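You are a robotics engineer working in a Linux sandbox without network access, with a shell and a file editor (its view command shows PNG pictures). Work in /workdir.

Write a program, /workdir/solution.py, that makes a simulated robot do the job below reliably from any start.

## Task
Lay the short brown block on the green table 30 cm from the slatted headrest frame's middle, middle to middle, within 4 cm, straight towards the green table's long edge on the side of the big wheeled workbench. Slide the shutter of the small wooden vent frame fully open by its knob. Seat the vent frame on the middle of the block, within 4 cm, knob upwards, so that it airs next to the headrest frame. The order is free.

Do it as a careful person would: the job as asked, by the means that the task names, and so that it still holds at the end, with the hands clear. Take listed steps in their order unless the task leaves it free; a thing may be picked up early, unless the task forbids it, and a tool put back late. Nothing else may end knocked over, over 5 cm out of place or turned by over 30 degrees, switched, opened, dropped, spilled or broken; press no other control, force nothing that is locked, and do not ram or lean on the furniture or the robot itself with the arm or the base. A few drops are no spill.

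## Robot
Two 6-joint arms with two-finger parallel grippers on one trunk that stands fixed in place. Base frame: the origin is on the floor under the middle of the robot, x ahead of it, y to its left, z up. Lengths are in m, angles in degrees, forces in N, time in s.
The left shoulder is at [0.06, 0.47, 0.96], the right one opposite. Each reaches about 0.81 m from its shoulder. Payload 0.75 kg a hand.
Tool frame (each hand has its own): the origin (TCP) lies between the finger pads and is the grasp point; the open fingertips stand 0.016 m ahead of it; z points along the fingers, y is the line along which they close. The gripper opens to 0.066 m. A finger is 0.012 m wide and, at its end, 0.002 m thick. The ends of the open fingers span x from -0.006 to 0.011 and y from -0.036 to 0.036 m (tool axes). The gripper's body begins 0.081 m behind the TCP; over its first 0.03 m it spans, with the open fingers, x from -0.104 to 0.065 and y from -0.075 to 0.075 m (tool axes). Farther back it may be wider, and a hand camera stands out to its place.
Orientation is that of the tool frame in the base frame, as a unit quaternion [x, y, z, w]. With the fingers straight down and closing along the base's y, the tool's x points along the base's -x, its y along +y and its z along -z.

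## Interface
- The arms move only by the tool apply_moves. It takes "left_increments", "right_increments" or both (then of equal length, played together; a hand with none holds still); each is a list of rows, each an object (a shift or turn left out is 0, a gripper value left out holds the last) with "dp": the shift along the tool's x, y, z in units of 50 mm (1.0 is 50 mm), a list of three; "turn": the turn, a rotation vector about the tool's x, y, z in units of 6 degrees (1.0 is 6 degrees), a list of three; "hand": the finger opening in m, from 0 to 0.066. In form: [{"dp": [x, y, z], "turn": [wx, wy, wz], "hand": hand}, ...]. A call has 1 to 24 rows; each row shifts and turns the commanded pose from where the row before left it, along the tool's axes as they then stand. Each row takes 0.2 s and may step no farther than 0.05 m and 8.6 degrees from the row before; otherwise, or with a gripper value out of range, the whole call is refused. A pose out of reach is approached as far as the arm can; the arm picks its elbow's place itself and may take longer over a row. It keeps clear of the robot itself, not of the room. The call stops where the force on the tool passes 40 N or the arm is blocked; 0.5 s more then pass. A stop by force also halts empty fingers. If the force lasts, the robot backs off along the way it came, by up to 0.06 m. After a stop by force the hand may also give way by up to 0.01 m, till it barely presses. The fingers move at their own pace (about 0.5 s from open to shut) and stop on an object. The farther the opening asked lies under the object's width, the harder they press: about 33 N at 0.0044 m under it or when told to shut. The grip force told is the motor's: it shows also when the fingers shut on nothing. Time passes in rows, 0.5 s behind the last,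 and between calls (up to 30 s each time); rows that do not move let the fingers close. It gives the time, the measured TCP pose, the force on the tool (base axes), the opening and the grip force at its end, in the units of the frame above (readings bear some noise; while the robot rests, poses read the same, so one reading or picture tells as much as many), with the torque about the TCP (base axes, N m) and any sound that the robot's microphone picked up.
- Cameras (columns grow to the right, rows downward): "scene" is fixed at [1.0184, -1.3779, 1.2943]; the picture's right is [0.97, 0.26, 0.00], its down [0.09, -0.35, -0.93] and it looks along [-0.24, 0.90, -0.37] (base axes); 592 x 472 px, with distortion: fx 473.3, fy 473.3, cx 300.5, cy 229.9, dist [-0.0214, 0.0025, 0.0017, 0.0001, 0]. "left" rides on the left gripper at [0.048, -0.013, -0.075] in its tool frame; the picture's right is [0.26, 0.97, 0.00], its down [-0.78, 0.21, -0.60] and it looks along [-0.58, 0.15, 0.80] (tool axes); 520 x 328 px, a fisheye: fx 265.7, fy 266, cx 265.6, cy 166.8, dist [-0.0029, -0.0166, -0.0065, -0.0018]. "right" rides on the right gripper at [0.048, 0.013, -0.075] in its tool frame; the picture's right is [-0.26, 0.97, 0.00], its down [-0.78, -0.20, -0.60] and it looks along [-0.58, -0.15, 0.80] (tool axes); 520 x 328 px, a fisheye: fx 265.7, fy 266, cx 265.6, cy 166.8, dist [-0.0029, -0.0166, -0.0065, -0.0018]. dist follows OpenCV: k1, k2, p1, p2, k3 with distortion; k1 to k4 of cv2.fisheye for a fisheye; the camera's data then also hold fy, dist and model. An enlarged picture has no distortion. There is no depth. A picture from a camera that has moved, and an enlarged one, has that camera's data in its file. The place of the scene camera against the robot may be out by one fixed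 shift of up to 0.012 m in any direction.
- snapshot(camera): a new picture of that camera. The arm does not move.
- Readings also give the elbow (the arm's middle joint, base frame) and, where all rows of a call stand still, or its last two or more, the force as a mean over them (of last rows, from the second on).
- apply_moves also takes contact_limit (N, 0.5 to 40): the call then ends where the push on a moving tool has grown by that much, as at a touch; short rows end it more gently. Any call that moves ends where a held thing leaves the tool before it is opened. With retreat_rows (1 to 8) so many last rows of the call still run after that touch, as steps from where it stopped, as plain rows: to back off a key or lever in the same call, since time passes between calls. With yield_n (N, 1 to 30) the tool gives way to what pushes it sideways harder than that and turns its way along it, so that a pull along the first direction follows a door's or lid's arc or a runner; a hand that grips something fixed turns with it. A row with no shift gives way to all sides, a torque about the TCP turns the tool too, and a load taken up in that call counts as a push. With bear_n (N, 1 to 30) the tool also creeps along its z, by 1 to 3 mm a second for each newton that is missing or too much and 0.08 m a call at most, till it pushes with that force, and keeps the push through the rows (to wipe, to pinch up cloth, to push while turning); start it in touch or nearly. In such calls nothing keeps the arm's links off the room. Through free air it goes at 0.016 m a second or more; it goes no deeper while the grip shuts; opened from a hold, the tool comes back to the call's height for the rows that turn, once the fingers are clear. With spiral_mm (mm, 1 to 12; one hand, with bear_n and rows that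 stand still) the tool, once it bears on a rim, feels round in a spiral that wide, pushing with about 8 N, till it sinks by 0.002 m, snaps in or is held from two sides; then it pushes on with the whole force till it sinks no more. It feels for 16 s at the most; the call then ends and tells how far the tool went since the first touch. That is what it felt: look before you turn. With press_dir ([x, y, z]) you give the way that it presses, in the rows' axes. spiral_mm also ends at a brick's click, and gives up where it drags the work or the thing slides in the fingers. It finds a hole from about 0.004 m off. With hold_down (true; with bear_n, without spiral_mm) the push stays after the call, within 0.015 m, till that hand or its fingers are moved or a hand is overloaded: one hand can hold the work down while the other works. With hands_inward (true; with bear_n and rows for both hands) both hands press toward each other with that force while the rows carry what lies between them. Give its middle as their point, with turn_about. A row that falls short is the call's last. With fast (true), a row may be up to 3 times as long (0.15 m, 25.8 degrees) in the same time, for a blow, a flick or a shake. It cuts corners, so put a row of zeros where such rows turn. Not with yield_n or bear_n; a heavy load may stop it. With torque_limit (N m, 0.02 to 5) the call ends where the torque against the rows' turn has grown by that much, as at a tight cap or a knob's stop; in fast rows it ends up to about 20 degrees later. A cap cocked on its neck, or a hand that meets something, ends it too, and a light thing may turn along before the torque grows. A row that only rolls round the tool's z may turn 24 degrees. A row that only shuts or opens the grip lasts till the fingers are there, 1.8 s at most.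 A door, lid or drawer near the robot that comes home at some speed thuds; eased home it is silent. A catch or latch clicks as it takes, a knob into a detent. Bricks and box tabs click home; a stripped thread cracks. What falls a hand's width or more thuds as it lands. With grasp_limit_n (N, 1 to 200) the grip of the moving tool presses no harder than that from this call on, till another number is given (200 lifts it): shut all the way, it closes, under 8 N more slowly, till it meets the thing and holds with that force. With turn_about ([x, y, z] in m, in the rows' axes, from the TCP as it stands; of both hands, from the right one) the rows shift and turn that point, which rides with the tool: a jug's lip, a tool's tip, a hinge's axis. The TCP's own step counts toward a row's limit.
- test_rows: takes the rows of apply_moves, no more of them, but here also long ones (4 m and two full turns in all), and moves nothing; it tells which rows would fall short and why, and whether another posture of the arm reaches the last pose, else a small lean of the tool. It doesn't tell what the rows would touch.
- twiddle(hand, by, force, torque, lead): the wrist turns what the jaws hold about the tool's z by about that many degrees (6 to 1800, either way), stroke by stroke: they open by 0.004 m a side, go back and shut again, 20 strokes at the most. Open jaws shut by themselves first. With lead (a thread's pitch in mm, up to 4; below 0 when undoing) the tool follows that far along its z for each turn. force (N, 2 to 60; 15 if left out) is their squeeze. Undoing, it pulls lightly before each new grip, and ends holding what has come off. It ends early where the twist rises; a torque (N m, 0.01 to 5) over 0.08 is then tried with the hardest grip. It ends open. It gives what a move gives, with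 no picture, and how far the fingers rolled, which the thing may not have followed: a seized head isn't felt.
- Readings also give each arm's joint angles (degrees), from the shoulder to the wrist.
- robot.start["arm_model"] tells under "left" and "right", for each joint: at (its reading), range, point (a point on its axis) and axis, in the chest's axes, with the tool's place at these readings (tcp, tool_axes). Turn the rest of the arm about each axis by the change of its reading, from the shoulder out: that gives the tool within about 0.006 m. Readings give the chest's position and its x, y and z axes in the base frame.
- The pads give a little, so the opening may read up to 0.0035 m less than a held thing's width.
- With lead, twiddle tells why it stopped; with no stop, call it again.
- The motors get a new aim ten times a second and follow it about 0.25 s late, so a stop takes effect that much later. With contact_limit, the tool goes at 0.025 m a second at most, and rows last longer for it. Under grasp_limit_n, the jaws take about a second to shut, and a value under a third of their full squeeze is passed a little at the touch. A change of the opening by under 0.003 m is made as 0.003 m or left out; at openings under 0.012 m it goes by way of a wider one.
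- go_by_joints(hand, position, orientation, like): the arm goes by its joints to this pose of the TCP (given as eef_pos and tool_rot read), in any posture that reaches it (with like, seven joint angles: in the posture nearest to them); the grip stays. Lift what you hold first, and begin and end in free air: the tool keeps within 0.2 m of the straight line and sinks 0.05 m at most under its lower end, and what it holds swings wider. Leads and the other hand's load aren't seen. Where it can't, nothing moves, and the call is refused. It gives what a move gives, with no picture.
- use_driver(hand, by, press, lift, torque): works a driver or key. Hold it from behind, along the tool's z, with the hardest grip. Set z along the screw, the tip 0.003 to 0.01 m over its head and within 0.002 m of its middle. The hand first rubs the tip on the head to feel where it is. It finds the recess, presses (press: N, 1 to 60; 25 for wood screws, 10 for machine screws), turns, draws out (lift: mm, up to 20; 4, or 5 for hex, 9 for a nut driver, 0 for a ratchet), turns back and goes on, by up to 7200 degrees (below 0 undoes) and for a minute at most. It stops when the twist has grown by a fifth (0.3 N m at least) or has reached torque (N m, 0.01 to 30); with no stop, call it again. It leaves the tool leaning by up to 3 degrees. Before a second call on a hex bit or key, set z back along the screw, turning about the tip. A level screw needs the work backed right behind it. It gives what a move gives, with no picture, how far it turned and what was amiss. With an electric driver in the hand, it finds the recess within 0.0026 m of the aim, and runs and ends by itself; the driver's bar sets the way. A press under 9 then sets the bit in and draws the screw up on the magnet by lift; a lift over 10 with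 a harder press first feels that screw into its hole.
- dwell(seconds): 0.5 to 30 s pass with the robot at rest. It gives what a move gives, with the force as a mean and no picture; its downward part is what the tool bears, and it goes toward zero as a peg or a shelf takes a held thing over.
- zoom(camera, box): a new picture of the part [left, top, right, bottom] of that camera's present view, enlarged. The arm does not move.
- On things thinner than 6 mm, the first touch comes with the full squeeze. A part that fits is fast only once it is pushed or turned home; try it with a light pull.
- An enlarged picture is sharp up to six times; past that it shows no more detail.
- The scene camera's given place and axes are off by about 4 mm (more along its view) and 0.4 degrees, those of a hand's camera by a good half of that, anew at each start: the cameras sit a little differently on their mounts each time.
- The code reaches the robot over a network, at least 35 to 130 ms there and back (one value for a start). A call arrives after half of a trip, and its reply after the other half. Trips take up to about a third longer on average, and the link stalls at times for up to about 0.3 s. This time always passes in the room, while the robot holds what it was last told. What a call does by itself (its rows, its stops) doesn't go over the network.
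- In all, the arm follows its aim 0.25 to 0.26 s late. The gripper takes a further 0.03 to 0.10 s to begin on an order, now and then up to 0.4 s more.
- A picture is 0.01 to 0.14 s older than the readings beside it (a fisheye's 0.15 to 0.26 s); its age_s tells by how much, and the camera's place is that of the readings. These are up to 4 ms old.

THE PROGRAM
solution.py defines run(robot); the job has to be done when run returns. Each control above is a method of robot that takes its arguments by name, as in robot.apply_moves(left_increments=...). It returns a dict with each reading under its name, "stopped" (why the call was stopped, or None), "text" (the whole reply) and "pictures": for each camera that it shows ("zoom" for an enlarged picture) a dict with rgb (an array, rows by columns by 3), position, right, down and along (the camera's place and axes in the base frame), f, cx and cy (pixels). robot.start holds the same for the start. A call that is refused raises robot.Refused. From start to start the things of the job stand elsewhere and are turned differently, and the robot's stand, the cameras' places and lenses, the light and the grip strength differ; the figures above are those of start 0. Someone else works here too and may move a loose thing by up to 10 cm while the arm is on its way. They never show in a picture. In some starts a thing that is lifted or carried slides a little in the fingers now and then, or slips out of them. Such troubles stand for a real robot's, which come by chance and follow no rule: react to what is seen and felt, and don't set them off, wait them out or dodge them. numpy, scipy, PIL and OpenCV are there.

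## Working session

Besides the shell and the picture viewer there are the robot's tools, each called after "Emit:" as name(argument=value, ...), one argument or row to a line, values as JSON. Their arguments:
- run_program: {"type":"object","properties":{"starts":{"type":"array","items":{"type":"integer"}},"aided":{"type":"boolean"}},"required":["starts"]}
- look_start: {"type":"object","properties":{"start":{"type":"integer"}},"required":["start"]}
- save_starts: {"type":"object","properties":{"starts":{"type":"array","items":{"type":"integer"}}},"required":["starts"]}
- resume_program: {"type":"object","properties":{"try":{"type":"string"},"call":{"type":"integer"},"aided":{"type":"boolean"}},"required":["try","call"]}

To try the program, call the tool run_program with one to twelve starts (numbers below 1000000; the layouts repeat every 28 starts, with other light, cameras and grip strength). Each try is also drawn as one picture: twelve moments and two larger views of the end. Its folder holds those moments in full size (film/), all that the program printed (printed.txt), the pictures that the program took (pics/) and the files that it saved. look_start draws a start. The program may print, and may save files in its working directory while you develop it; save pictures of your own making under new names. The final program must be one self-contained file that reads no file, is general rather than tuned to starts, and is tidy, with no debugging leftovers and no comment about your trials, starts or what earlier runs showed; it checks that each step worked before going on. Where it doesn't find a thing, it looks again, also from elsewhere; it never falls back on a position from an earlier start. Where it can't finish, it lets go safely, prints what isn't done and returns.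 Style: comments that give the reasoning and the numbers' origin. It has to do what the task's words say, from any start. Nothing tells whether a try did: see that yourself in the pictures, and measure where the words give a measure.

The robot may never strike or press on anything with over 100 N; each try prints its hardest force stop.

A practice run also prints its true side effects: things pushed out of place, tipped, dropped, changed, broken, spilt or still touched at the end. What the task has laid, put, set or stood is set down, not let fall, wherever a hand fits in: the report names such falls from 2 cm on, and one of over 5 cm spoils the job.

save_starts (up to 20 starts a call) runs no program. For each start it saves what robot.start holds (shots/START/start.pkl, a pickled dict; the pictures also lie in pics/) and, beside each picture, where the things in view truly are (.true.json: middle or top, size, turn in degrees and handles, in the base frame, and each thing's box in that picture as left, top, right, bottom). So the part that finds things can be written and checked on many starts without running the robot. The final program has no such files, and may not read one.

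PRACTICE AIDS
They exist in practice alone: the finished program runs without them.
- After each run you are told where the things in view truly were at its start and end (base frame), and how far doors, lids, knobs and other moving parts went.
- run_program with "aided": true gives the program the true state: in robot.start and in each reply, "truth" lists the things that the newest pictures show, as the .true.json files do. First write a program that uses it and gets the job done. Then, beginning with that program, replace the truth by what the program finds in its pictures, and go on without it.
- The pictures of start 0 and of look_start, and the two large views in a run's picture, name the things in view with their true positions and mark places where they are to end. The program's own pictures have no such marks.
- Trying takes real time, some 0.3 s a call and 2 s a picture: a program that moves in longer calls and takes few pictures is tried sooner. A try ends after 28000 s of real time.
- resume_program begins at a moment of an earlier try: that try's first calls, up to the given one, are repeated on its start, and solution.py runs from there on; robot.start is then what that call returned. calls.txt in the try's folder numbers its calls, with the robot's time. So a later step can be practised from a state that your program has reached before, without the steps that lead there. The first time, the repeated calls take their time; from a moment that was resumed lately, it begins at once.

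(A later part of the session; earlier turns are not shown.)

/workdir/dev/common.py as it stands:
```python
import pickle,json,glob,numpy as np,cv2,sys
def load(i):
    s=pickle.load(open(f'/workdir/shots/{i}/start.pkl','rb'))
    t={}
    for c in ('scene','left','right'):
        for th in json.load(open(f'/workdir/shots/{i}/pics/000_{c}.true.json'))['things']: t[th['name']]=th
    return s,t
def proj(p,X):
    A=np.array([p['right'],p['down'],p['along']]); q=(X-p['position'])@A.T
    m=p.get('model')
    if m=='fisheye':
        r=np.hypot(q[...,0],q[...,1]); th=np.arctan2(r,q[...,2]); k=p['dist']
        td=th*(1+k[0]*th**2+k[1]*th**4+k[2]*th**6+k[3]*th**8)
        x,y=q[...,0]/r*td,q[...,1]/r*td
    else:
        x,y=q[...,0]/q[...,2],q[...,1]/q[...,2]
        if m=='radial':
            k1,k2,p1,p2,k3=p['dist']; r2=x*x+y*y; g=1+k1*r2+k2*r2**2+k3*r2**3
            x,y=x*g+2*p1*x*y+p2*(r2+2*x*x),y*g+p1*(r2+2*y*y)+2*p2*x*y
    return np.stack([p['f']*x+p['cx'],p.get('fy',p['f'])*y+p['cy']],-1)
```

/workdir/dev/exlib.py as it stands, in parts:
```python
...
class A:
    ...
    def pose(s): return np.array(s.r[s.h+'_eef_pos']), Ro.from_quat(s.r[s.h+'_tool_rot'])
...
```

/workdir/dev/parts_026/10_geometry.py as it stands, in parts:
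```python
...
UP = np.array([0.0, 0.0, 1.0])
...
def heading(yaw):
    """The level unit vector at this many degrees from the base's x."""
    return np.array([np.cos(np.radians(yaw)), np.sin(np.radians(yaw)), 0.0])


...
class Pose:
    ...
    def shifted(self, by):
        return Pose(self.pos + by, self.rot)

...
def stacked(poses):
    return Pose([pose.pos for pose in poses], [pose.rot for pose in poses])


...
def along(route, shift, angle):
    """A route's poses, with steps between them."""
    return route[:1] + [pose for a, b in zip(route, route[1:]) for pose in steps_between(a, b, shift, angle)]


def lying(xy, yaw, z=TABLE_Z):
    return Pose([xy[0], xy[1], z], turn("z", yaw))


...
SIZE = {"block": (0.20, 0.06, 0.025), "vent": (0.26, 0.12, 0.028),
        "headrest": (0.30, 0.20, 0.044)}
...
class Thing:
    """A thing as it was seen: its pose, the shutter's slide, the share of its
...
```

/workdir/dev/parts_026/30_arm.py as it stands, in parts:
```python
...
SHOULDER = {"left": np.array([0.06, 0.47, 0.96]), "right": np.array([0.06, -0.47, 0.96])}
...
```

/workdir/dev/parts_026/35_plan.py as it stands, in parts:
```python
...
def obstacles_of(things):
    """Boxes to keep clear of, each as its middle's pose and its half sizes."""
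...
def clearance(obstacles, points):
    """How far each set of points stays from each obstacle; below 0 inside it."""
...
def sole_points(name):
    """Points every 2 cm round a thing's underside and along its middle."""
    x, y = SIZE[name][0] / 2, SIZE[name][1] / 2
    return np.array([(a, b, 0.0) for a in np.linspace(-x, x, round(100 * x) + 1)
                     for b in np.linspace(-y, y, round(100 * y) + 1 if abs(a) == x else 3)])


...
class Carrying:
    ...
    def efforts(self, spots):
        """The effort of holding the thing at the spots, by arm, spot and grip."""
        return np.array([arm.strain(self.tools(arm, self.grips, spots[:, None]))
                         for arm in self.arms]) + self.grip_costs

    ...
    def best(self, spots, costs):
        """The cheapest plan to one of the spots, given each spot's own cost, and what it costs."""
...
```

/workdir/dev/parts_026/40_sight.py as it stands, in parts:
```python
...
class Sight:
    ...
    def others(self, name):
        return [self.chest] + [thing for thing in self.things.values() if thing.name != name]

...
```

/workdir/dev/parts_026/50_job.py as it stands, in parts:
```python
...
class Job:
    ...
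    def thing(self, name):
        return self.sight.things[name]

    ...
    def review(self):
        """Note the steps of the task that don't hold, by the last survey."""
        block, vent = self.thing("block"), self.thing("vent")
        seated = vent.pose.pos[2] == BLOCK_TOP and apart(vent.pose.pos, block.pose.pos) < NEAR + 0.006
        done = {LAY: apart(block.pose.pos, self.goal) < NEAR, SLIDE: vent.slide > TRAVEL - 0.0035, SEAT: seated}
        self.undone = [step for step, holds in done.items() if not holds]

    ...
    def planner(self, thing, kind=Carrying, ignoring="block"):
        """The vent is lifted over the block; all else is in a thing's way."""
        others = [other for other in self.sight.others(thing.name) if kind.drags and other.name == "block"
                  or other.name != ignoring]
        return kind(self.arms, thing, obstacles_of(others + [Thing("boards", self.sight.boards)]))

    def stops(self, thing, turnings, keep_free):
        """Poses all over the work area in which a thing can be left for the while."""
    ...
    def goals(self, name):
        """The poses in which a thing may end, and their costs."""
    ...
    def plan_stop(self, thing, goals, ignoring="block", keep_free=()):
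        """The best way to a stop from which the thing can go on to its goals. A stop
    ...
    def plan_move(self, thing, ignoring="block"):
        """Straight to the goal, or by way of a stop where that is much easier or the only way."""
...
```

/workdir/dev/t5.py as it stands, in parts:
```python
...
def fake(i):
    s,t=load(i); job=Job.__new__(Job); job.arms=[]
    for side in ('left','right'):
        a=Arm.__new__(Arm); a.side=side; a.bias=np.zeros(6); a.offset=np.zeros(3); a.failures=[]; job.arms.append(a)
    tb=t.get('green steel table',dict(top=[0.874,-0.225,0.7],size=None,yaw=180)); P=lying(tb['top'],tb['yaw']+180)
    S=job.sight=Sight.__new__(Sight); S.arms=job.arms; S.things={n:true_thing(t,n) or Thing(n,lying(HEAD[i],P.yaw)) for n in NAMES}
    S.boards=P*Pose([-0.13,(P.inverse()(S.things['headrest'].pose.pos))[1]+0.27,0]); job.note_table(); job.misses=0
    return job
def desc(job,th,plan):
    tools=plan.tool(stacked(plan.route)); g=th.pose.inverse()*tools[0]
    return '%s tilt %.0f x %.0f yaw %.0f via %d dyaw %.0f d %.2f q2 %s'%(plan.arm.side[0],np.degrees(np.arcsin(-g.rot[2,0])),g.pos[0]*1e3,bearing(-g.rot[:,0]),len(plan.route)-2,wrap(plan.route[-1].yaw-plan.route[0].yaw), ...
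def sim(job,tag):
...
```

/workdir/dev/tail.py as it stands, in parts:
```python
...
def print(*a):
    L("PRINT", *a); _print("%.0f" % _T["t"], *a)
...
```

```bash
cd /workdir; cat parts/10_geometry.py; cat dev/sim.sh; ls dev/*.py | wc -l; cat dev/t11.py | head -80
```

```text
# ---------------------------------------------------------------- geometry

TABLE_Z = 0.70      # height of the table's top
UP = np.array([0.0, 0.0, 1.0])


def unit(v):
    return v / np.linalg.norm(v, axis=-1, keepdims=True)


def wrap(angle, period=360.0):
    return (angle + period / 2) % period - period / 2


def heading(yaw):
    """The level unit vector at this many degrees from the base's x."""
    return np.array([np.cos(np.radians(yaw)), np.sin(np.radians(yaw)), 0.0])


def bearing(v):
    return np.degrees(np.arctan2(v[..., 1], v[..., 0]))


def turn(axes, angles):
    return Rotation.from_euler(axes, angles, degrees=True).as_matrix()


def turn_vector(rot):
    """A rotation matrix as a rotation vector in degrees."""
    return Rotation.from_matrix(rot).as_rotvec(degrees=True)


def turn_by(vector):
    return Rotation.from_rotvec(vector, degrees=True).as_matrix()


class Pose:
    """A place and a rotation, or an array of them. a * b chains them and
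    a(points) maps points."""

    def __init__(self, pos=(0, 0, 0), rot=np.eye(3)):
        self.pos, self.rot = np.array(pos, float), np.array(rot, float)

    def __getitem__(self, index):
        return Pose(self.pos[index], self.rot[index])

    def __mul__(self, other):
        return Pose(self(other.pos), self.rot @ other.rot)

    def __call__(self, points):
        return np.einsum("...ij,...j->...i", self.rot, points) + self.pos

    def inverse(self):
        back = np.swapaxes(self.rot, -1, -2)
        return Pose(-Pose(rot=back)(self.pos), back)

    def shifted(self, by):
        return Pose(self.pos + by, self.rot)

    def toward(self, other, share):
        return Pose(self.pos + share * (other.pos - self.pos),
                    turn_by(share * turn_vector(other.rot @ self.rot.T)) @ self.rot)

    def error_to(self, other):
        """The shift and the turn (degrees) that lead to the other pose, in base axes."""
        return np.concatenate([other.pos - self.pos, turn_vector(other.rot @ self.rot.T)])

    @property
    def yaw(self):
        return bearing(self.rot[..., 0])

    @property
    def tilt(self):
        return np.degrees(np.arccos(np.clip(self.rot[2, 2], -1, 1)))


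def stacked(poses):
    return Pose([pose.pos for pose in poses], [pose.rot for pose in poses])


def steps_between(a, b, shift, angle):
    """Evenly spaced poses after a, up to b, at most `shift` m and `angle` degrees apart."""
    count = int(np.ceil(max(np.linalg.norm(b.pos - a.pos) / shift,
                            np.linalg.norm(turn_vector(a.rot.T @ b.rot)) / angle, 1)))
    return [a.toward(b, (k + 1) / count) for k in range(count)]


def along(route, shift, angle):
    """A route's poses, with steps between them."""
    return route[:1] + [pose for a, b in zip(route, route[1:]) for pose in steps_between(a, b, shift, angle)]


def lying(xy, yaw, z=TABLE_Z):
    return Pose([xy[0], xy[1], z], turn("z", yaw))


def apart(a, b):
    """The level distance between two points."""
    return float(np.hypot(a[0] - b[0], a[1] - b[1]))


# -------------------------------------------------------------- the things
# Each thing is a set of boxes in its own frame, whose origin is the middle of
# its underside and whose x is its long axis. Sizes are those of the workpieces.

WOOD, WHITE, GROUND = 0, 1, 2
SIZE = {"block": (0.20, 0.06, 0.025), "vent": (0.26, 0.12, 0.028),
        "headrest": (0.30, 0.20, 0.044)}
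BLOCK_TOP = TABLE_Z + SIZE["block"][2]
TRAVEL = 0.115          # the shutter slides this far along the vent's x
SHUTTER_TOP = 0.022
KNOB_HEIGHT = 0.026
SHUTTER_BOX = 0         # the shutter's number among the vent's boxes


def knob_x(slide):
    return slide - TRAVEL / 2


def boxes_of(name, slide=0.0):
    """Rows of (x0, x1, y0, y1, z0, z1, material, rounding of the edges)."""
    if name == "block":
        rows = [(-0.1, 0.1, -0.03, 0.03, 0, 0.025, WOOD, 0.002)]
    elif name == "headrest":
        rows = [(-0.15, -0.12, -0.1, 0.1, 0, 0.044, WOOD, 0.003),
                (0.12, 0.15, -0.1, 0.1, 0, 0.044, WOOD, 0.003),
                (-0.12, 0.12, -0.1, 0.1, 0.004, 0.040, WOOD, 0.003)]
    elif name == "boards":      # all three, from the middle of their ends; see find_boards
        rows = [(0, 0.94, -0.21, 0.21, 0, 0.03, WHITE, 0)]
    elif name == "chest":       # the robot's bar and the arms' feet, from the base frame's origin
        rows = [(-0.18, 0.18, -0.61, 0.61, 0.78, 0.84, GROUND, 0),
                (-0.01, 0.13, 0.40, 0.54, 0.84, 1.02, GROUND, 0),
                (-0.01, 0.13, -0.54, -0.40, 0.84, 1.02, GROUND, 0)]
    else:
        k = knob_x(slide)
        rows = [(k - 0.06, k + 0.06, -0.0425, 0.0425, 0.012, SHUTTER_TOP, WOOD, 0.002),
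                (-0.13, 0.13, 0.044, 0.06, 0.012, 0.028, WOOD, 0.002),      # rails
                (-0.13, 0.13, -0.06, -0.044, 0.012, 0.028, WOOD, 0.002),
                (-0.13, 0.13, 0.04, 0.06, 0, 0.012, WHITE, 0.002),          # frame
                (-0.13, 0.13, -0.06, -0.04, 0, 0.012, WHITE, 0.002),
                (-0.13, -0.11, -0.06, 0.06, 0, 0.012, WHITE, 0.002),
                (0.0, 0.13, -0.06, 0.06, 0, 0.012, WHITE, 0.002),           # closed half
                (k - 0.01, k + 0.01, -0.01, 0.01, SHUTTER_TOP, SHUTTER_TOP + KNOB_HEIGHT, WOOD, 0.01)]
    return np.array(rows, float)


def first_hit(boxes, origin, directions):
    """The number of the box that each ray meets first, -1 for none."""
    d = np.where(np.abs(directions) < 1e-9, 1e-9, directions)[..., None, :]
    t0, t1 = (boxes[:, 0:6:2] - origin) / d, (boxes[:, 1:6:2] - origin) / d
    near, far = np.minimum(t0, t1).max(-1), np.maximum(t0, t1).min(-1)
    near[(near > far) | (far < 0)] = np.inf
    return np.where(np.isfinite(near.min(-1)), near.argmin(-1), -1)


def material_of(boxes, hit):
    return np.where(hit < 0, GROUND, boxes[hit, 6]).astype(int)


class Thing:
    """A thing as it was seen: its pose, the shutter's slide, the share of its
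    outline that the picture bore out, and the share that was in view."""

    def __init__(self, name, pose, slide=0.0, support=0.0, shown=0.0):
        self.name, self.pose, self.slide = name, pose, slide
        self.support, self.shown = support, shown
        self.doubt = 0.004      # how far its outline may lie from where it is thought to

    def at(self, pose):
        return Thing(self.name, pose, self.slide, self.support, self.shown)

    @property
    def boxes(self):
        return boxes_of(self.name, self.slide)

    @property
    def quality(self):
        """From 0.75 up the picture bears it out; false fits stay under 0.65.
        A glimpse counts for less."""
        return self.support * min(1.0, self.shown / 0.55)

    def corners(self):
        x, y, z = SIZE[self.name]
        return self.pose([(a * x / 2, b * y / 2, c * z)
                          for c in (0, 1) for a, b in ((-1, -1), (1, -1), (1, 1), (-1, 1))])

cd /workdir/dev; (python3 t5.py $(seq 0 13) > a.txt & python3 t5.py $(seq 14 27) > b.txt; wait; cat a.txt b.txt | awk '/^[0-9]/{printf "\n%s %s %s %s %s |",$1,$2,$4,$5,$6} /^ /{printf " %s %s %s;",$1,$2,$3}')
40
# replay the scene fits of the vent that follow a carry
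import os
from lib import *
import re, multiprocessing as mp
def pic(path):
    j=json.load(open(path[:-4]+'.json')); j['rgb']=cv2.imread(path)[:,:,::-1]; return j
def parse(l,name):
    m=re.search(name+r' \[([^\]]*)\] yaw (\S+) tilt \S+ slide (\S+)',l); p=np.array(m[1].split(),float); return Thing(name,lying(p,float(m[2]),p[2]),float(m[3]))
def one(run):
    out=[]
    pics=sorted(f for f in glob.glob(f'/workdir/runs/{run}/pics/*.png') if not f.split('/')[-1].startswith('000'))
    k=-1; last={}; armed=False; first=None; hz=None
    for l in open(f'/workdir/runs/{run}/dev.log'):
        if re.search(r'#\d+ (zoom|snapshot)',l): k+=1
        if 'scene_fit' in l and 'None' not in l:
            n=l.split()[2]
            if n!='vent': t=parse(l,n); last[n]=t.at(lying(t.pose.pos,t.pose.yaw))
            if n=='block' and 'TRUE' in l:
                t=np.array(eval(re.search(r'TRUE (\[.*?\])',l)[1])); off=(last[n].pose.pos-t)[:2]
            if n=='headrest': first=k+1; hz=parse(l,'headrest').pose.pos[2]
        if 'PLAN' in l: endz=float(re.search(r'to \[([^\]]*)\]',l)[1].split()[2])
        if ' held ' in l and 'vent' in l: e=parse(l,'vent'); last['vent']=e.at(lying(e.pose.pos,e.pose.yaw)); armed=True
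        if 'taken back' in l: armed=False
        if 'bear_down' in l and armed: last['vent']=e.at(lying(e.pose.pos,e.pose.yaw,endz))
        if armed and 'scene_fit vent' in l and hz:
            armed=False
            view=View(pic(pics[first]))
            others=[last['block'],last['headrest'],Thing('chest',Pose([*off,0]))]
            hv=View(pic(pics[first-1])); h=fit(hv,last['headrest'],last['headrest'].pose.pos,0.5,0.01)
            view.camera=view.camera.shifted(-(h.pose.pos[2]-hz)*UP)
            f0=examine_near(view,last['vent'],0.12,others)
            t0=time.time(); th=examine_anyhow(view,last['vent'],others); ok=bears_out(th,last['vent']); th=at_rest(th,view.camera.pos)
            t=np.array(eval(re.search(r'TRUE (\[.*?\])',l)[1])); tt=float(re.search(r'tilt (\S+)',l[l.index('TRUE'):])[1])
            err=(th.pose([0,0,0.014])-t-[*off,0])*1e3
            bad=abs(th.pose.tilt-tt)>3.5 or np.abs(err).max()>12 or not ok
            if bad or tt>2 or f0.support<0.9 or abs(hovering(f0))>0.005:
                out.append(f"{run} first sup {f0.support:.2f} shown {f0.shown:.2f} hover {hovering(f0)*1e3:.0f} off {apart(f0.pose.pos,last['vent'].pose.pos)*1e3:.0f} -> err {err.round()} tilt {th.pose.tilt:.1f} (true {tt} z {t[2]}) sup {th.support:.2f} shown {th.shown:.2f} {ok} {time.time()-t0:.1f}s {'BAD' if bad else ''}")
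            else: out.append(None)
    return out
if __name__=='__main__':
    runs=[os.path.basename(d) for p in sys.argv[1:] for d in sorted(glob.glob('/workdir/runs/'+p))]
    with mp.Pool(2) as P: res=[x for o in P.map(one,runs) for x in o]
    print('\n'.join(x for x in res if x)); print(len(res),'cases')
```

```bash
cd /workdir; python3 - <<'E'
import pickle,glob
s=pickle.load(open(sorted(glob.glob('shots/*/start.pkl'))[0],'rb'))
for j in (s['arm_model']['right'] if isinstance(s['arm_model']['right'],list) else [s['arm_model']['right']]): print(j)
E
cat dev/t5.py; cat dev/lib.py; cat dev/exp_margin.py | head -60; cat dev/fault_moved.py
```

```text
{'at': [-38.35, 27.17, 0.0, 82.46, -0.2, 72.91, -38.28], 'range': [[-175.0, 175.0], [-104.0, 70.0], [0.0, 0.0], [2.0, 178.0], [-175.0, 175.0], [-105.0, 126.0], [-175.0, 175.0]], 'point': [[0.06, -0.47, -0.048], [0.06, -0.47, 0.0], [0.06, -0.47, 0.0], [0.209, -0.5879, 0.2397], [0.3567, -0.7048, 0.1725], [0.4306, -0.7632, 0.1389], [0.4267, -0.7606, 0.0343]], 'axis': [[0.0, 0.0, 1.0], [0.6205, 0.7842, 0.0], [0.0, 0.0, 0.0], [0.6205, 0.7842, 0.0], [0.7386, -0.5845, -0.3359], [0.6196, 0.7849, -0.0033], [-0.0367, 0.0248, -0.999]], 'slides': [False, False, False, False, False, False, False], 'tcp': [0.4233, -0.7583, -0.0606], 'tool_axes': [[-0.9994, 0.0006, 0.0359], [0.0015, 0.9997, 0.0248], [-0.0359, 0.0248, -0.999]]}
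from lib import *
HEAD={2:(0.842,0.032),15:(0.87,-0.08),19:(0.038,-0.727)}
def fake(i):
    s,t=load(i); job=Job.__new__(Job); job.arms=[]
    for side in ('left','right'):
        a=Arm.__new__(Arm); a.side=side; a.bias=np.zeros(6); a.offset=np.zeros(3); a.failures=[]; job.arms.append(a)
    tb=t.get('green steel table',dict(top=[0.874,-0.225,0.7],size=None,yaw=180)); P=lying(tb['top'],tb['yaw']+180)
    S=job.sight=Sight.__new__(Sight); S.arms=job.arms; S.things={n:true_thing(t,n) or Thing(n,lying(HEAD[i],P.yaw)) for n in NAMES}
    S.boards=P*Pose([-0.13,(P.inverse()(S.things['headrest'].pose.pos))[1]+0.27,0]); job.note_table(); job.misses=0
    return job
def desc(job,th,plan):
    tools=plan.tool(stacked(plan.route)); g=th.pose.inverse()*tools[0]
    return '%s tilt %.0f x %.0f yaw %.0f via %d dyaw %.0f d %.2f q2 %s'%(plan.arm.side[0],np.degrees(np.arcsin(-g.rot[2,0])),g.pos[0]*1e3,bearing(-g.rot[:,0]),len(plan.route)-2,wrap(plan.route[-1].yaw-plan.route[0].yaw),apart(plan.route[0].pos,plan.route[-1].pos),plan.arm.joints_at(tools)[[0,-1],1].round(0))
def sim(job,tag):
    out=[]
    def shift(th,plan):
        if plan is None: return False
        out.append(('DRAG ' if plan.drags else 'carry ')+th.name+' '+desc(job,th,plan)); th.pose=plan.route[-1]; return True
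    def op(th,plan): out.append('open vent '+desc(job,th,plan)); th.slide=TRAVEL; return True
    job.shift,job.open_shutter=shift,op; t0=time.time()
    for k in range(8):
        job.review(); u=job.undone
        if not u: break
        if not job.step(): out.append('STUCK'); break
    print(tag,'%.1fs'%(time.time()-t0),'rel %.0f'%wrap(job.thing('vent').pose.yaw-job.thing('block').pose.yaw,180),job.undone,'\n     '+'\n     '.join(out),flush=True)
if __name__=='__main__':
  for i in map(int,sys.argv[1:]) if sys.argv[1:] else range(28): sim(fake(i),i)
import glob,pickle,json,sys,time
for f in sorted(glob.glob('/workdir/parts/*.py')): exec(compile(open(f).read(),f,'exec'))
np.set_printoptions(precision=3,suppress=True,linewidth=190)
from common import load
NM={'seasoned sample':'block','sliding vent':'vent','cabin headrest':'headrest'}
def true_thing(t,name):
    k=[a for a,b in NM.items() if b==name][0]
    if k not in t: return None
    return Thing(name,lying(t[k]['centre'],t[k]['yaw']),t['second vent shutter']['now'] if name=='vent' else 0)
def draw(view,things,scale=1,color=(0,0,255),im=None):
    if im is None:
        im=cv2.resize(np.clip(view.rgb,0,255).astype(np.uint8)[:,:,::-1],None,fx=scale,fy=scale,interpolation=cv2.INTER_CUBIC)
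    for th in things:
        pts=outline(th,view.camera.pos)[0]
        for u in view.project(th.pose(pts)):
            if abs(u).max()<3000: cv2.circle(im,(int(((u[0]+.5)*scale-.5)*16),int(((u[1]+.5)*scale-.5)*16)),16,color,-1,cv2.LINE_AA,4)
    return im
def sheet(ims,cols,path,size=None):
    if size: ims=[cv2.resize(i,size,interpolation=cv2.INTER_AREA) for i in ims]
    ims=list(ims)+[ims[0]*0]*(-len(ims)%cols)
    cv2.imwrite(path,np.vstack([np.hstack(ims[k:k+cols]) for k in range(0,len(ims),cols)]))
# dev only: how little squeeze holds the open vent by its knob, for several ways of holding it
_step = Job.step
_WAYS = [(0, 90), (22, 90), (-12, 90), (0, 60), (22, 60), (0, 30), (12, 0), (36, 90), (-24, 90)]
def _exp(self):
    if self.undone != [SEAT] and SLIDE in self.undone: return _step(self)
    if not _WAYS: return False
    tilt, off = _WAYS.pop(0); vent = self.thing("vent")
    c = self.planner(vent)
    tl = np.degrees(np.arcsin(-c.grips.rot[:, 2, 0])); yw = np.abs(wrap(bearing(-c.grips.rot[:, :, 0]), 180))
    c.grip_costs = np.where((np.abs(tl - tilt) < 1) & (np.abs(yw - off) < 1), c.grip_costs, np.inf)
    cost, plan = c.best(stacked([vent.pose]), np.zeros(1))
    if plan is None: print("no plan", tilt, off); return True
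    arm = plan.arm
    if self.take(vent, plan):
        held = arm.tool.inverse() * vent.pose; g = held; base = arm.tool; knob = [knob_x(vent.slide), 0, 0.035]
        arm.settle(base.shifted(0.022 * UP + 0.004 * opening_way(vent)), 0.004, 0.012)
        out = []
        for force in (200, 20, 17, 14, 11, 8, 5):
            rep = arm.robot.apply_moves(**{arm.side + "_increments": [{"hand": 0.0}] + [{"dp": [0, 0, 0]}] * 6, "grasp_limit_n": force})
            arm.note(rep)
            if not self.holds(arm, vent): out.append("%d: OUT" % force); break
            held = self.held_pose(arm, vent, held)
            sag = np.linalg.norm(turn_vector(held.rot @ g.rot.T))
            out.append("%.0fN: %.1f/%.1fmm" % (rep[arm.side + "_finger_force"], sag, 1e3 * np.linalg.norm(held(knob) - g(knob))))
            if sag > 6: break
        print("tilt", tilt, arm.side, "yaw %.0f" % bearing(-(vent.pose.inverse() * base).rot[:, 0]), ", ".join(out))
        arm.move(base, step=0.006)
        arm.note(arm.robot.apply_moves(**{arm.side + "_increments": [{"dp": [0, 0, 0]}], "grasp_limit_n": 200}))
    self.withdraw(arm, vent)
    return True
Job.step = _exp
# dev only: report once that the block was moved, late in the vent's flight
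_wm, _G = Sight.was_moved, {"n": 0}
def _moved(self, name, shown):
    out = _wm(self, name, shown)
    if shown == 0.4 and _G["n"] == 0 and apart(self.things["vent"].pose.pos, self.things["block"].pose.pos) < 0.12:
        _G["n"] = 1; print("TEST: pretending that the block was moved"); return True
    return out
Sight.was_moved = _moved
```

```bash
cd /workdir/dev; nproc; cat > t12.py <<'E'
# how often a thing that was moved by up to 10 cm leaves the planner without a way
import os
os.environ['OMP_NUM_THREADS']='1'; os.environ['OPENBLAS_NUM_THREADS']='1'
from t5 import *
import multiprocessing as mp, io, contextlib
def nearest(th):
    pts=th.pose([(x,y,0) for x in np.linspace(-1,1,21)*SIZE[th.name][0]/2 for y in np.array([-1,0,1])*SIZE[th.name][1]/2])
    return min(np.hypot(*(pts-SHOULDER[s])[:,:2].T).min() for s in SHOULDER)
def one(a):
    i,name,d,ang=a
    job=fake(i); th=job.thing(name); th.pose=th.pose.shifted(d*heading(ang))
    obs=obstacles_of(job.sight.others(name)[1:]+[Thing('boards',job.sight.boards)])
    if clearance(obs,th.pose(sole_points(name))+0.01*UP).min()<0.003: return a,None,0,''
    near=nearest(th)
    if near<0.64 and name=='block': return a,True,near,''
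    f=io.StringIO()
    with contextlib.redirect_stdout(f): sim(job,i)
    return a,not job.undone,near,f.getvalue()
if __name__=='__main__':
    name=sys.argv[1]
    cases=[(i,name,d,ang) for i in range(28) for d in (0.06,0.095) for ang in range(0,360,45)]
    with mp.Pool(2) as P: res=P.map(one,cases,chunksize=4)
    pickle.dump(res,open(f'moved_{name}.pkl','wb'))
    ok=[r for r in res if r[1] is not None]
    print(len(res),len(ok),'stuck',sum(not r[1] for r in ok))
    for r in ok:
        if not r[1]: print(r[0],'%.3f'%r[2])
    print('ok nearest max',sorted(round(r[2],3) for r in ok if r[1])[-15:])
E
time timeout 570 python3 t12.py block
```

```text
2
448 334 stuck 1
(10, 'block', 0.095, 45) 0.725
ok nearest max [np.float64(0.654), np.float64(0.656), np.float64(0.657), np.float64(0.657), np.float64(0.662), np.float64(0.664), np.float64(0.666), np.float64(0.666), np.float64(0.667), np.float64(0.67), np.float64(0.678), np.float64(0.68), np.float64(0.688), np.float64(0.689), np.float64(0.692)]
real	0m39.364s
user	1m14.509s
sys	0m1.893s
```

```bash
cd /workdir/dev; sed -i 's/for d in (0.06,0.095) for ang in range(0,360,45)/for d in eval(sys.argv[2]) for ang in range(0,360,int(sys.argv[3]))/' t12.py; time timeout 570 python3 t12.py block "(0.08,0.1)" 15
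```

```text
1344 933 stuck 6
(10, 'block', 0.08, 45) 0.711
(10, 'block', 0.08, 60) 0.702
(10, 'block', 0.1, 60) 0.719
(10, 'block', 0.1, 75) 0.702
(18, 'block', 0.1, 0) 0.692
(18, 'block', 0.1, 15) 0.700
ok nearest max [np.float64(0.669), np.float64(0.671), np.float64(0.671), np.float64(0.674), np.float64(0.675), np.float64(0.675), np.float64(0.677), np.float64(0.678), np.float64(0.679), np.float64(0.68), np.float64(0.68), np.float64(0.682), np.float64(0.683), np.float64(0.689), np.float64(0.692)]
real	2m0.278s
user	3m51.252s
sys	0m5.454s
```

```bash
cd /workdir/dev; time timeout 575 python3 t12.py vent "(0.1,)" 45
```

```text
224 207 stuck 7
(7, 'vent', 0.1, 270) 0.400
(7, 'vent', 0.1, 315) 0.422
(10, 'vent', 0.1, 270) 0.481
(15, 'vent', 0.1, 0) 0.447
(15, 'vent', 0.1, 45) 0.447
(20, 'vent', 0.1, 270) 0.344
(21, 'vent', 0.1, 270) 0.387
ok nearest max [np.float64(0.478), np.float64(0.481), np.float64(0.482), np.float64(0.495), np.float64(0.503), np.float64(0.504), np.float64(0.508), np.float64(0.509), np.float64(0.51), np.float64(0.517), np.float64(0.518), np.float64(0.525), np.float64(0.531), np.float64(0.533), np.float64(0.537)]
real	5m56.963s
user	11m27.412s
sys	0m15.912s
```

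```bash
cd /workdir/dev; python3 - <<'E'
import pickle
for r in pickle.load(open('moved_vent.pkl','rb')):
    if r[1] is False: print(r[0]); print(r[3])
for r in pickle.load(open('moved_block.pkl','rb')):
    if r[1] is False: print(r[0]); print(r[3])
E
grep -h -B3 -A12 "not where it was seen" ../runs/02[0-7]_*/dev.log 2>/dev/null | grep -E "meet False|scene_fit" | cut -c1-200 | head -40
```

```text
(7, 'vent', 0.1, 270)
7 28.4s rel -4 ['lay the block', 'open the shutter', 'seat the vent'] 
     carry block r tilt 22 x -0 yaw 180 via 0 dyaw 0 d 0.06 q2 [58. 48.]
     carry block r tilt 12 x -2 yaw 180 via 0 dyaw 0 d 0.04 q2 [50. 44.]
     carry block r tilt 12 x -2 yaw 180 via 0 dyaw 0 d 0.04 q2 [44. 50.]
     carry block r tilt 12 x -2 yaw 180 via 0 dyaw 0 d 0.04 q2 [50. 44.]
     carry block r tilt 12 x -2 yaw 180 via 0 dyaw 0 d 0.04 q2 [44. 50.]
     carry block r tilt 12 x -2 yaw 180 via 0 dyaw 0 d 0.04 q2 [50. 44.]
     carry block r tilt 12 x -2 yaw 180 via 0 dyaw 0 d 0.04 q2 [44. 50.]
     carry block r tilt 12 x -2 yaw 180 via 0 dyaw 0 d 0.04 q2 [50. 44.]

(7, 'vent', 0.1, 315)
7 26.9s rel -4 ['lay the block', 'open the shutter', 'seat the vent'] 
     carry block r tilt 22 x -0 yaw 180 via 0 dyaw 0 d 0.06 q2 [58. 48.]
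     carry block r tilt 12 x -2 yaw 180 via 0 dyaw 0 d 0.04 q2 [50. 44.]
     carry block r tilt 12 x -2 yaw 180 via 0 dyaw 0 d 0.04 q2 [44. 50.]
     carry block r tilt 12 x -2 yaw 180 via 0 dyaw 0 d 0.04 q2 [50. 44.]
     carry block r tilt 12 x -2 yaw 180 via 0 dyaw 0 d 0.04 q2 [44. 50.]
     carry block r tilt 12 x -2 yaw 180 via 0 dyaw 0 d 0.04 q2 [50. 44.]
     carry block r tilt 12 x -2 yaw 180 via 0 dyaw 0 d 0.04 q2 [44. 50.]
     carry block r tilt 12 x -2 yaw 180 via 0 dyaw 0 d 0.04 q2 [50. 44.]

(10, 'vent', 0.1, 270)
10 4.1s rel 63 ['lay the block', 'open the shutter', 'seat the vent'] 
     STUCK

(15, 'vent', 0.1, 0)
15 45.1s rel -80 ['lay the block', 'open the shutter', 'seat the vent'] 
     carry block l tilt 22 x -0 yaw 180 via 0 dyaw 60 d 0.23 q2 [57. 43.]
     carry block l tilt -12 x -6 yaw 180 via 0 dyaw 30 d 0.07 q2 [48. 37.]
     carry block l tilt -12 x -6 yaw 180 via 0 dyaw 0 d 0.06 q2 [37. 43.]
     carry block l tilt -12 x -6 yaw 180 via 0 dyaw 0 d 0.04 q2 [43. 42.]
     carry block l tilt -12 x -6 yaw 180 via 0 dyaw 0 d 0.04 q2 [42. 37.]
     carry block l tilt -12 x -6 yaw 180 via 0 dyaw 0 d 0.06 q2 [37. 43.]
     carry block l tilt -12 x -6 yaw 180 via 0 dyaw 0 d 0.04 q2 [43. 42.]
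     carry block l tilt -12 x -6 yaw 180 via 0 dyaw 0 d 0.04 q2 [42. 37.]

(15, 'vent', 0.1, 45)
15 34.3s rel -20 ['lay the block', 'open the shutter', 'seat the vent'] 
     carry block l tilt 22 x -0 yaw 180 via 0 dyaw 0 d 0.06 q2 [57. 54.]
     carry block l tilt 22 x -0 yaw 180 via 0 dyaw 0 d 0.04 q2 [54. 53.]
     carry block l tilt 12 x -2 yaw 180 via 0 dyaw 0 d 0.04 q2 [59. 51.]
     carry block l tilt 12 x -2 yaw 180 via 0 dyaw 30 d 0.04 q2 [51. 45.]
     carry block l tilt 0 x -4 yaw 180 via 0 dyaw 0 d 0.04 q2 [51. 44.]
     carry block l tilt 0 x -4 yaw 180 via 0 dyaw 0 d 0.04 q2 [44. 51.]
     carry block l tilt 0 x -4 yaw 180 via 0 dyaw 0 d 0.04 q2 [51. 44.]
     carry block l tilt 0 x -4 yaw 180 via 0 dyaw 0 d 0.04 q2 [44. 51.]

(20, 'vent', 0.1, 270)
20 35.3s rel -87 ['lay the block', 'open the shutter', 'seat the vent'] 
     DRAG block l tilt 26 x 0 yaw 61 via 0 dyaw 0 d 0.05 q2 [54. 53.]
     DRAG block l tilt 25 x 1 yaw 66 via 0 dyaw 0 d 0.04 q2 [53. 58.]
     DRAG block l tilt 30 x -0 yaw 65 via 0 dyaw 0 d 0.04 q2 [58. 53.]
     DRAG block l tilt 25 x 1 yaw 66 via 0 dyaw 0 d 0.04 q2 [53. 58.]
     DRAG block l tilt 30 x -0 yaw 65 via 0 dyaw 0 d 0.04 q2 [58. 53.]
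     DRAG block l tilt 25 x 1 yaw 66 via 0 dyaw 0 d 0.04 q2 [53. 58.]
     DRAG block l tilt 30 x -0 yaw 65 via 0 dyaw 0 d 0.04 q2 [58. 53.]
     DRAG block l tilt 25 x 1 yaw 66 via 0 dyaw 0 d 0.04 q2 [53. 58.]

(21, 'vent', 0.1, 270)
21 23.1s rel -8 ['lay the block', 'open the shutter', 'seat the vent'] 
     DRAG block r tilt 37 x 0 yaw -92 via 0 dyaw 0 d 0.05 q2 [63. 59.]
     DRAG block r tilt 32 x -0 yaw -88 via 0 dyaw 0 d 0.06 q2 [59. 53.]
     carry block l tilt 30 x 19 yaw 180 via 0 dyaw 30 d 0.06 q2 [64. 60.]
     carry block r tilt 22 x -0 yaw 180 via 0 dyaw 30 d 0.04 q2 [60. 53.]
     carry block r tilt 22 x -0 yaw 180 via 0 dyaw 0 d 0.04 q2 [53. 53.]
     carry block r tilt 22 x -0 yaw 180 via 0 dyaw 0 d 0.04 q2 [53. 53.]
     carry block r tilt 22 x -0 yaw 180 via 0 dyaw 0 d 0.04 q2 [53. 53.]
     carry block r tilt 22 x -0 yaw 180 via 0 dyaw 0 d 0.04 q2 [53. 53.]

(10, 'block', 0.08, 45)
10 7.9s rel 63 ['lay the block', 'seat the vent'] 
     open vent l tilt 22 x -58 yaw 90 via 0 dyaw 0 d 0.13 q2 [55. 40.]
     STUCK

(10, 'block', 0.08, 60)
10 7.7s rel 63 ['lay the block', 'seat the vent'] 
     open vent l tilt 22 x -58 yaw 90 via 0 dyaw 0 d 0.13 q2 [55. 40.]
     STUCK

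(10, 'block', 0.1, 60)
10 10.2s rel 63 ['lay the block', 'seat the vent'] 
     open vent l tilt 22 x -58 yaw 90 via 0 dyaw 0 d 0.13 q2 [55. 40.]
     STUCK

(10, 'block', 0.1, 75)
10 9.6s rel 63 ['lay the block', 'seat the vent'] 
     open vent l tilt 22 x -58 yaw 90 via 0 dyaw 0 d 0.13 q2 [55. 40.]
     STUCK

(18, 'block', 0.1, 0)
18 9.7s rel 85 ['lay the block', 'seat the vent'] 
     open vent l tilt 0 x -57 yaw 90 via 0 dyaw 0 d 0.13 q2 [42. 29.]
     STUCK

(18, 'block', 0.1, 15)
18 8.2s rel 85 ['lay the block', 'seat the vent'] 
     open vent l tilt 0 x -57 yaw 90 via 0 dyaw 0 d 0.13 q2 [42. 29.]
     STUCK

  30.6 meet False bias [ 0.1  0.7 -0.3  0.2  0.8 -1.3] offset [10.9 -6.9  4.1] tool in thing [-7.  -1.2 60.4] TRUE [0.582, -0.016, 0.712] yaw -163.0 tilt 0 
  38.8 scene_fit headrest headrest [ 0.462  -0.341   0.7008] yaw 0.4 tilt 0.2 slide 0.0000 sup 0.96 shown 0.91 TRUE [0.457, -0.341, 0.722] yaw 180.0 tilt 0 
  38.8 scene_fit vent vent [0.4018 0.1846 0.6978] yaw -179.7 tilt 0.3 slide -0.0002 sup 0.99 shown 1.00 TRUE [0.4, 0.184, 0.714] yaw 180.0 tilt 0 0.0
  39.9 meet False bias [-0.3  0.2 -0.4 -1.2 -1.  -0.6] offset [-12.3  -1.4   0.9] tool in thing [-39.6  -5.5 126.5] TRUE [0.395, -0.491, 0.712] yaw 139.0 tilt 0 
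  47.3 scene_fit headrest headrest [ 0.0285 -0.7315  0.7009] yaw 134.6 tilt 0.2 slide 0.0000 sup 0.91 shown 0.80 TRUE [0.038, -0.727, 0.722] yaw 135.0 tilt 0 
  47.3 scene_fit vent vent [ 0.3613 -0.1624  0.6983] yaw -155.1 tilt 0.1 slide -0.0005 sup 1.00 shown 1.00 TRUE [0.367, -0.162, 0.714] yaw -155.0 tilt 0 0.0
  54.0 meet False bias [-0.2  0.2 -0.5 -1.  -1.5 -1. ] offset [-11.9   0.2  -0.9] tool in thing [-22.9  -1.2  80. ] TRUE [0.395, -0.491, 0.712] yaw 139.0 tilt 0 
  61.6 scene_fit headrest headrest [ 0.0272 -0.7312  0.7005] yaw 134.7 tilt 0.3 slide 0.0000 sup 0.91 shown 0.80 TRUE [0.038, -0.727, 0.722] yaw 135.0 tilt 0 
  61.6 scene_fit vent vent [ 0.3613 -0.1624  0.6984] yaw -155.1 tilt 0.1 slide -0.0005 sup 1.00 shown 1.00 TRUE [0.367, -0.162, 0.714] yaw -155.0 tilt 0 0.0
  38.2 meet False bias [-0.5  0.4 -0.8 -0.8 -0.7 -1.3] offset [-24.7 -26.2  -1.2] tool in thing [-60.6  -2.1 128.8] TRUE [0.395, -0.491, 0.712] yaw 139.0 tilt 0 
  45.6 scene_fit headrest headrest [ 0.0251 -0.7452  0.7031] yaw 134.7 tilt 0.3 slide 0.0000 sup 0.94 shown 0.45 TRUE [0.038, -0.727, 0.722] yaw 135.0 tilt 0 
  45.6 scene_fit vent vent [ 0.3519 -0.1805  0.6998] yaw -155.0 tilt 0.2 slide -0.0009 sup 0.99 shown 1.00 TRUE [0.367, -0.162, 0.714] yaw -155.0 tilt 0 0.0
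 104.1 meet False bias [ 1.  -0.3 -0.1 -2.7 -2.3 -5.5] offset [-2.3 -3.2 -4.7] tool in thing [-60.9   0.5  72.6] TRUE [0.348, -0.112, 0.714] yaw -86.0 tilt 0 0.0007
 114.4 scene_fit headrest headrest [0.8599 0.0399 0.7027] yaw 90.2 tilt 0.1 slide 0.0000 sup 0.96 shown 0.96 TRUE [0.851, 0.043, 0.722] yaw -90.0 tilt 0 
 114.4 scene_fit vent vent [ 0.355  -0.1223  0.6994] yaw -85.2 tilt 0.1 slide 0.0002 sup 1.00 shown 0.97 TRUE [0.35, -0.116, 0.714] yaw -85.0 tilt 0 0.0007
  36.3 meet False bias [ 0.8  0.1  0.5 -3.7  0.5 -2.7] offset [ 4.6 13.5  1. ] tool in thing [ 3.9  0.2 59. ] TRUE [0.433, -0.25, 0.712] yaw -31.0 tilt 0 
  44.3 scene_fit headrest headrest [ 0.4658 -0.5866  0.6994] yaw -0.0 tilt 0.1 slide 0.0000 sup 0.96 shown 1.00 TRUE [0.465, -0.6, 0.722] yaw 180.0 tilt 0 
  44.3 scene_fit vent vent [0.4241 0.0033 0.699 ] yaw 112.3 tilt 0.2 slide 0.0008 sup 0.94 shown 0.95 TRUE [0.426, 0.001, 0.714] yaw 112.0 tilt 0 0.0
  67.0 meet False bias [-0.5  0.2 -0.1  2.4  0.5 -2.8] offset [ -2.1 -12.8   0.7] tool in thing [-57.3   3.6  80. ] TRUE [0.471, 0.17, 0.714] yaw 154.0 tilt 0 0.0
  76.2 scene_fit headrest headrest [ 0.5322 -0.4046  0.7019] yaw -0.1 tilt 0.2 slide 0.0000 sup 0.88 shown 0.90 TRUE [0.526, -0.394, 0.722] yaw 180.0 tilt 0 
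  76.2 scene_fit vent vent [0.471  0.161  0.7006] yaw 153.8 tilt 0.1 slide -0.0003 sup 1.00 shown 1.00 TRUE [0.471, 0.17, 0.714] yaw 154.0 tilt 0 0.0
  37.5 meet False bias [-0.5  0.4 -0.8 -0.9 -0.7 -1.1] offset [-24.1 -26.6  -1.7] tool in thing [-42.7  -2.2 129. ] TRUE [0.395, -0.491, 0.712] yaw 139.0 tilt 0 
  44.6 scene_fit headrest headrest [ 0.0234 -0.7475  0.7028] yaw 134.7 tilt 0.3 slide 0.0000 sup 0.94 shown 0.45 TRUE [0.038, -0.727, 0.722] yaw 135.0 tilt 0 
  44.6 scene_fit vent vent [ 0.3518 -0.1805  0.7   ] yaw -155.0 tilt 0.2 slide -0.0009 sup 0.99 shown 1.00 TRUE [0.367, -0.162, 0.714] yaw -155.0 tilt 0 0.0
  85.4 meet False bias [ 0.2  0.3 -0.8 -0.6 -0.6 -0.9] offset [-20.7 -20.9  -0.8] tool in thing [-58.4  -2.   73.4] TRUE [0.376, -0.218, 0.714] yaw -149.0 tilt 0 0.0
  94.7 scene_fit headrest headrest [ 0.027  -0.7429  0.7036] yaw 134.7 tilt 0.3 slide 0.0000 sup 0.91 shown 0.47 TRUE [0.038, -0.727, 0.722] yaw 135.0 tilt 0 
  94.7 scene_fit vent vent [ 0.361  -0.2369  0.6999] yaw -149.4 tilt 0.1 slide -0.0011 sup 0.98 shown 1.00 TRUE [0.376, -0.218, 0.714] yaw -149.0 tilt 0 0.0
  37.2 meet False bias [0.  0.4 0.  1.3 1.7 1.2] offset [ 11.3 -10.5   3.5] tool in thing [ 1.2  6.2 79.5] TRUE [0.684, 0.189, 0.712] yaw -106.0 tilt 0 
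  45.2 scene_fit headrest headrest [0.8608 0.0403 0.7033] yaw 90.2 tilt 0.1 slide 0.0000 sup 0.92 shown 0.96 TRUE [0.851, 0.043, 0.722] yaw -90.0 tilt 0 
  45.2 scene_fit vent vent [ 0.3186 -0.0566  0.6985] yaw -89.8 tilt 0.1 slide -0.0005 sup 0.99 shown 0.91 TRUE [0.316, -0.05, 0.714] yaw -90.0 tilt 0 0.0
 177.4 meet False bias [-0.1 -0.4 -0.1  1.1 -1.  -1.8] offset [-21.7  -1.7  -3.2] tool in thing [56.7 -3.  71.3] TRUE [0.487, -0.072, 0.714] yaw -157.0 tilt 0 0.115
 189.3 scene_fit headrest headrest [ 0.4321 -0.5618  0.7032] yaw 0.2 tilt 0.7 slide 0.0000 sup 0.96 shown 0.65 TRUE [0.443, -0.555, 0.722] yaw 180.0 tilt 0 
 189.3 scene_fit vent vent [ 0.4738 -0.0778  0.7039] yaw -156.7 tilt 0.5 slide 0.1148 sup 0.99 shown 0.99 TRUE [0.487, -0.072, 0.714] yaw -157.0 tilt 0 0.115
  38.5 meet False bias [ 0.4  0.   0.1 -1.3  0.4 -1.3] offset [2.2 3.5 1.1] tool in thing [ 2.7 -1.3 57.6] TRUE [0.566, 0.076, 0.712] yaw 133.0 tilt 0 
  46.0 scene_fit headrest headrest [ 0.8818 -0.0813  0.7002] yaw 90.3 tilt 0.0 slide 0.0000 sup 0.92 shown 0.97 TRUE [0.881, -0.077, 0.722] yaw -90.0 tilt 0 
  46.0 scene_fit vent vent [ 0.3072 -0.1039  0.6999] yaw -37.0 tilt 0.1 slide -0.0005 sup 1.00 shown 0.99 TRUE [0.308, -0.097, 0.714] yaw -37.0 tilt 0 0.0
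  37.7 meet False bias [-0.5  0.4 -0.8 -0.8 -0.7 -1.1] offset [-24.  -26.3  -1.5] tool in thing [-42.8  -0.8 127.9] TRUE [0.395, -0.491, 0.712] yaw 139.0 tilt 0 
  44.9 scene_fit headrest headrest [ 0.0243 -0.7463  0.7028] yaw 134.7 tilt 0.3 slide 0.0000 sup 0.94 shown 0.45 TRUE [0.038, -0.727, 0.722] yaw 135.0 tilt 0 
  44.9 scene_fit vent vent [ 0.3519 -0.1804  0.6998] yaw -155.0 tilt 0.2 slide -0.0009 sup 0.99 shown 1.00 TRUE [0.367, -0.162, 0.714] yaw -155.0 tilt 0 0.0
 135.8 meet False bias [ 1.4 -0.4 -0.1 -4.2 -2.5 -4.5] offset [-5.3 -7.2 -6.6] tool in thing [48.8 -8.6 81.2] TRUE [0.333, -0.107, 0.714] yaw -90.0 tilt 0 0.1067
```

```bash
cd /workdir; for r in $(ls runs | cut -d_ -f1 | sort -u); do n=$(ls -d runs/${r}_* | wc -l); echo "$r tries $n block carries $(cat runs/${r}_*/printed.txt | grep -c 'Carrying the block') vent carries $(cat runs/${r}_*/printed.txt | grep -c 'Carrying the vent') vent slips $(cat runs/${r}_*/printed.txt | grep -c 'vent slipped') block slips $(cat runs/${r}_*/printed.txt | grep -c 'block slipped') notwhere $(cat runs/${r}_*/printed.txt | grep -c 'not where')"; done; grep -l "slipped" runs/*/printed.txt
```

```text
003 tries 1 block carries 0 vent carries 0 vent slips 0 block slips 0 notwhere 0
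004 tries 1 block carries 0 vent carries 0 vent slips 0 block slips 0 notwhere 0
005 tries 1 block carries 0 vent carries 0 vent slips 0 block slips 0 notwhere 0
006 tries 1 block carries 0 vent carries 0 vent slips 0 block slips 0 notwhere 0
007 tries 1 block carries 0 vent carries 0 vent slips 0 block slips 0 notwhere 0
008 tries 2 block carries 0 vent carries 0 vent slips 0 block slips 0 notwhere 0
009 tries 6 block carries 0 vent carries 0 vent slips 0 block slips 0 notwhere 0
010 tries 1 block carries 1 vent carries 1 vent slips 0 block slips 0 notwhere 0
011 tries 1 block carries 0 vent carries 0 vent slips 0 block slips 0 notwhere 0
012 tries 4 block carries 3 vent carries 20 vent slips 0 block slips 0 notwhere 3
013 tries 6 block carries 5 vent carries 21 vent slips 1 block slips 0 notwhere 15
014 tries 6 block carries 10 vent carries 6 vent slips 0 block slips 1 notwhere 3
015 tries 12 block carries 14 vent carries 16 vent slips 0 block slips 0 notwhere 5
016 tries 12 block carries 17 vent carries 13 vent slips 0 block slips 1 notwhere 4
017 tries 6 block carries 7 vent carries 17 vent slips 6 block slips 0 notwhere 5
018 tries 4 block carries 4 vent carries 7 vent slips 4 block slips 0 notwhere 1
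019 tries 4 block carries 7 vent carries 14 vent slips 5 block slips 0 notwhere 7
020 tries 2 block carries 2 vent carries 0 vent slips 0 block slips 0 notwhere 0
021 tries 2 block carries 3 vent carries 0 vent slips 0 block slips 0 notwhere 1
022 tries 6 block carries 10 vent carries 6 vent slips 0 block slips 0 notwhere 4
023 tries 2 block carries 3 vent carries 0 vent slips 0 block slips 0 notwhere 1
024 tries 8 block carries 9 vent carries 13 vent slips 1 block slips 0 notwhere 5
025 tries 6 block carries 10 vent carries 8 vent slips 1 block slips 1 notwhere 4
026 tries 12 block carries 14 vent carries 20 vent slips 7 block slips 0 notwhere 3
027 tries 4 block carries 4 vent carries 6 vent slips 0 block slips 0 notwhere 2
028 tries 12 block carries 13 vent carries 16 vent slips 3 block slips 0 notwhere 4
runs/013_start19/printed.txt
runs/014_start27/printed.txt
runs/016_start25/printed.txt
runs/017_start13/printed.txt
runs/017_start17/printed.txt
runs/017_start2/printed.txt
runs/017_start27/printed.txt
runs/017_start4/printed.txt
runs/017_start9/printed.txt
runs/018_start13/printed.txt
runs/018_start2/printed.txt
runs/018_start27/printed.txt
runs/018_start9/printed.txt
runs/019_start19/printed.txt
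runs/024_start25/printed.txt
runs/025_start15/printed.txt
runs/026_start311/printed.txt
runs/026_start313/printed.txt
runs/026_start316/printed.txt
runs/026_start318/printed.txt
runs/028_start320/printed.txt
runs/028_start331/printed.txtcat: 'runs/003_*/printed.txt': No such file or directory
cat: 'runs/003_*/printed.txt': No such file or directory
cat: 'runs/003_*/printed.txt': No such file or directory
cat: 'runs/003_*/printed.txt': No such file or directory
cat: 'runs/003_*/printed.txt': No such file or directory
cat: 'runs/004_*/printed.txt': No such file or directory
cat: 'runs/004_*/printed.txt': No such file or directory
cat: 'runs/004_*/printed.txt': No such file or directory
cat: 'runs/004_*/printed.txt': No such file or directory
cat: 'runs/004_*/printed.txt': No such file or directory
cat: 'runs/005_*/printed.txt': No such file or directory
cat: 'runs/005_*/printed.txt': No such file or directory
cat: 'runs/005_*/printed.txt': No such file or directory
cat: 'runs/005_*/printed.txt': No such file or directory
cat: 'runs/005_*/printed.txt': No such file or directory
cat: 'runs/011_*/printed.txt': No such file or directory
cat: 'runs/011_*/printed.txt': No such file or directory
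cat: 'runs/011_*/printed.txt': No such file or directory
cat: 'runs/011_*/printed.txt': No such file or directory
cat: 'runs/011_*/printed.txt': No such file or directory
```

```bash
cd /workdir/dev; cat > t13.py <<'E'
from t5 import *
i,name,d,ang=eval(sys.argv[1])
job=fake(i); th=job.thing(name); th.pose=th.pose.shifted(d*heading(ang)); job.review()
b,v=job.thing('block'),job.thing('vent')
print('block',b.pose.pos,b.pose.yaw,'vent',v.pose.pos,v.pose.yaw,'goal',job.goal, job.area)
g=job.goals('block')
for ign in ('block','vent'):
    print(ign,'direct',job.planner(b,Carrying,ign).best(*g)[0]); c,p=job.plan_stop(b,g,ign); print('stop',c,p and desc(job,b,p))
p=job.plan_move(b,ignoring='vent')
if p:
    keep=along(p.route,0.05,30)+[lying(job.goal,p.route[-1].yaw)]
    st=job.stops(v,range(0,360,30),keep); print('stops',len(st.pos)); print(job.plan_stop(v,job.goals('vent'),keep_free=keep))
    print('take',np.isfinite(job.planner(v).efforts(stacked([v.pose]))).sum())
E
python3 t13.py "(10,'vent',0.1,270)"; python3 t13.py "(7,'vent',0.1,270)"
```

```text
block [ 0.651 -0.165  0.7  ] 117.0 vent [ 0.45  -0.005  0.7  ] 180.0 goal [ 0.507 -0.094  0.7  ] (array([-0.474, -0.37 ]), array([-0.071,  0.279]))
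block direct inf
stop inf None
vent direct inf
stop 7.023611702105526 r tilt 34 x -0 yaw -90 via 0 dyaw 0 d 0.15 q2 [61. 47.]
stops 54
(inf, None)
take 29
block [ 0.495 -0.065  0.7  ] -176.0 vent [0.417 0.081 0.7  ] -180.0 goal [0.538 0.006 0.7  ] (array([-0.457, -0.37 ]), array([-0.056,  0.265]))
block direct inf
stop 14.656015948674977 r tilt 22 x -0 yaw 180 via 0 dyaw 0 d 0.06 q2 [58. 48.]
vent direct 2.247547847319711
stop 4.388391044670156 r tilt 22 x -0 yaw 180 via 0 dyaw 0 d 0.06 q2 [58. 48.]
stops 76
(np.float64(4.594981972049052), Plan(arm=<lib.Arm object at 0x7f6044cb8050>, tool=functools.partial(<bound method Carrying.tools of <lib.Carrying object at 0x7f605dd1e250>>, <lib.Arm object at 0x7f6044cb8050>, <lib.Pose object at 0x7f6044c00a10>), drags=False, route=[<lib.Pose object at 0x7f60457776b0>, <lib.Pose object at 0x7f6044c01430>]))
take 56
```

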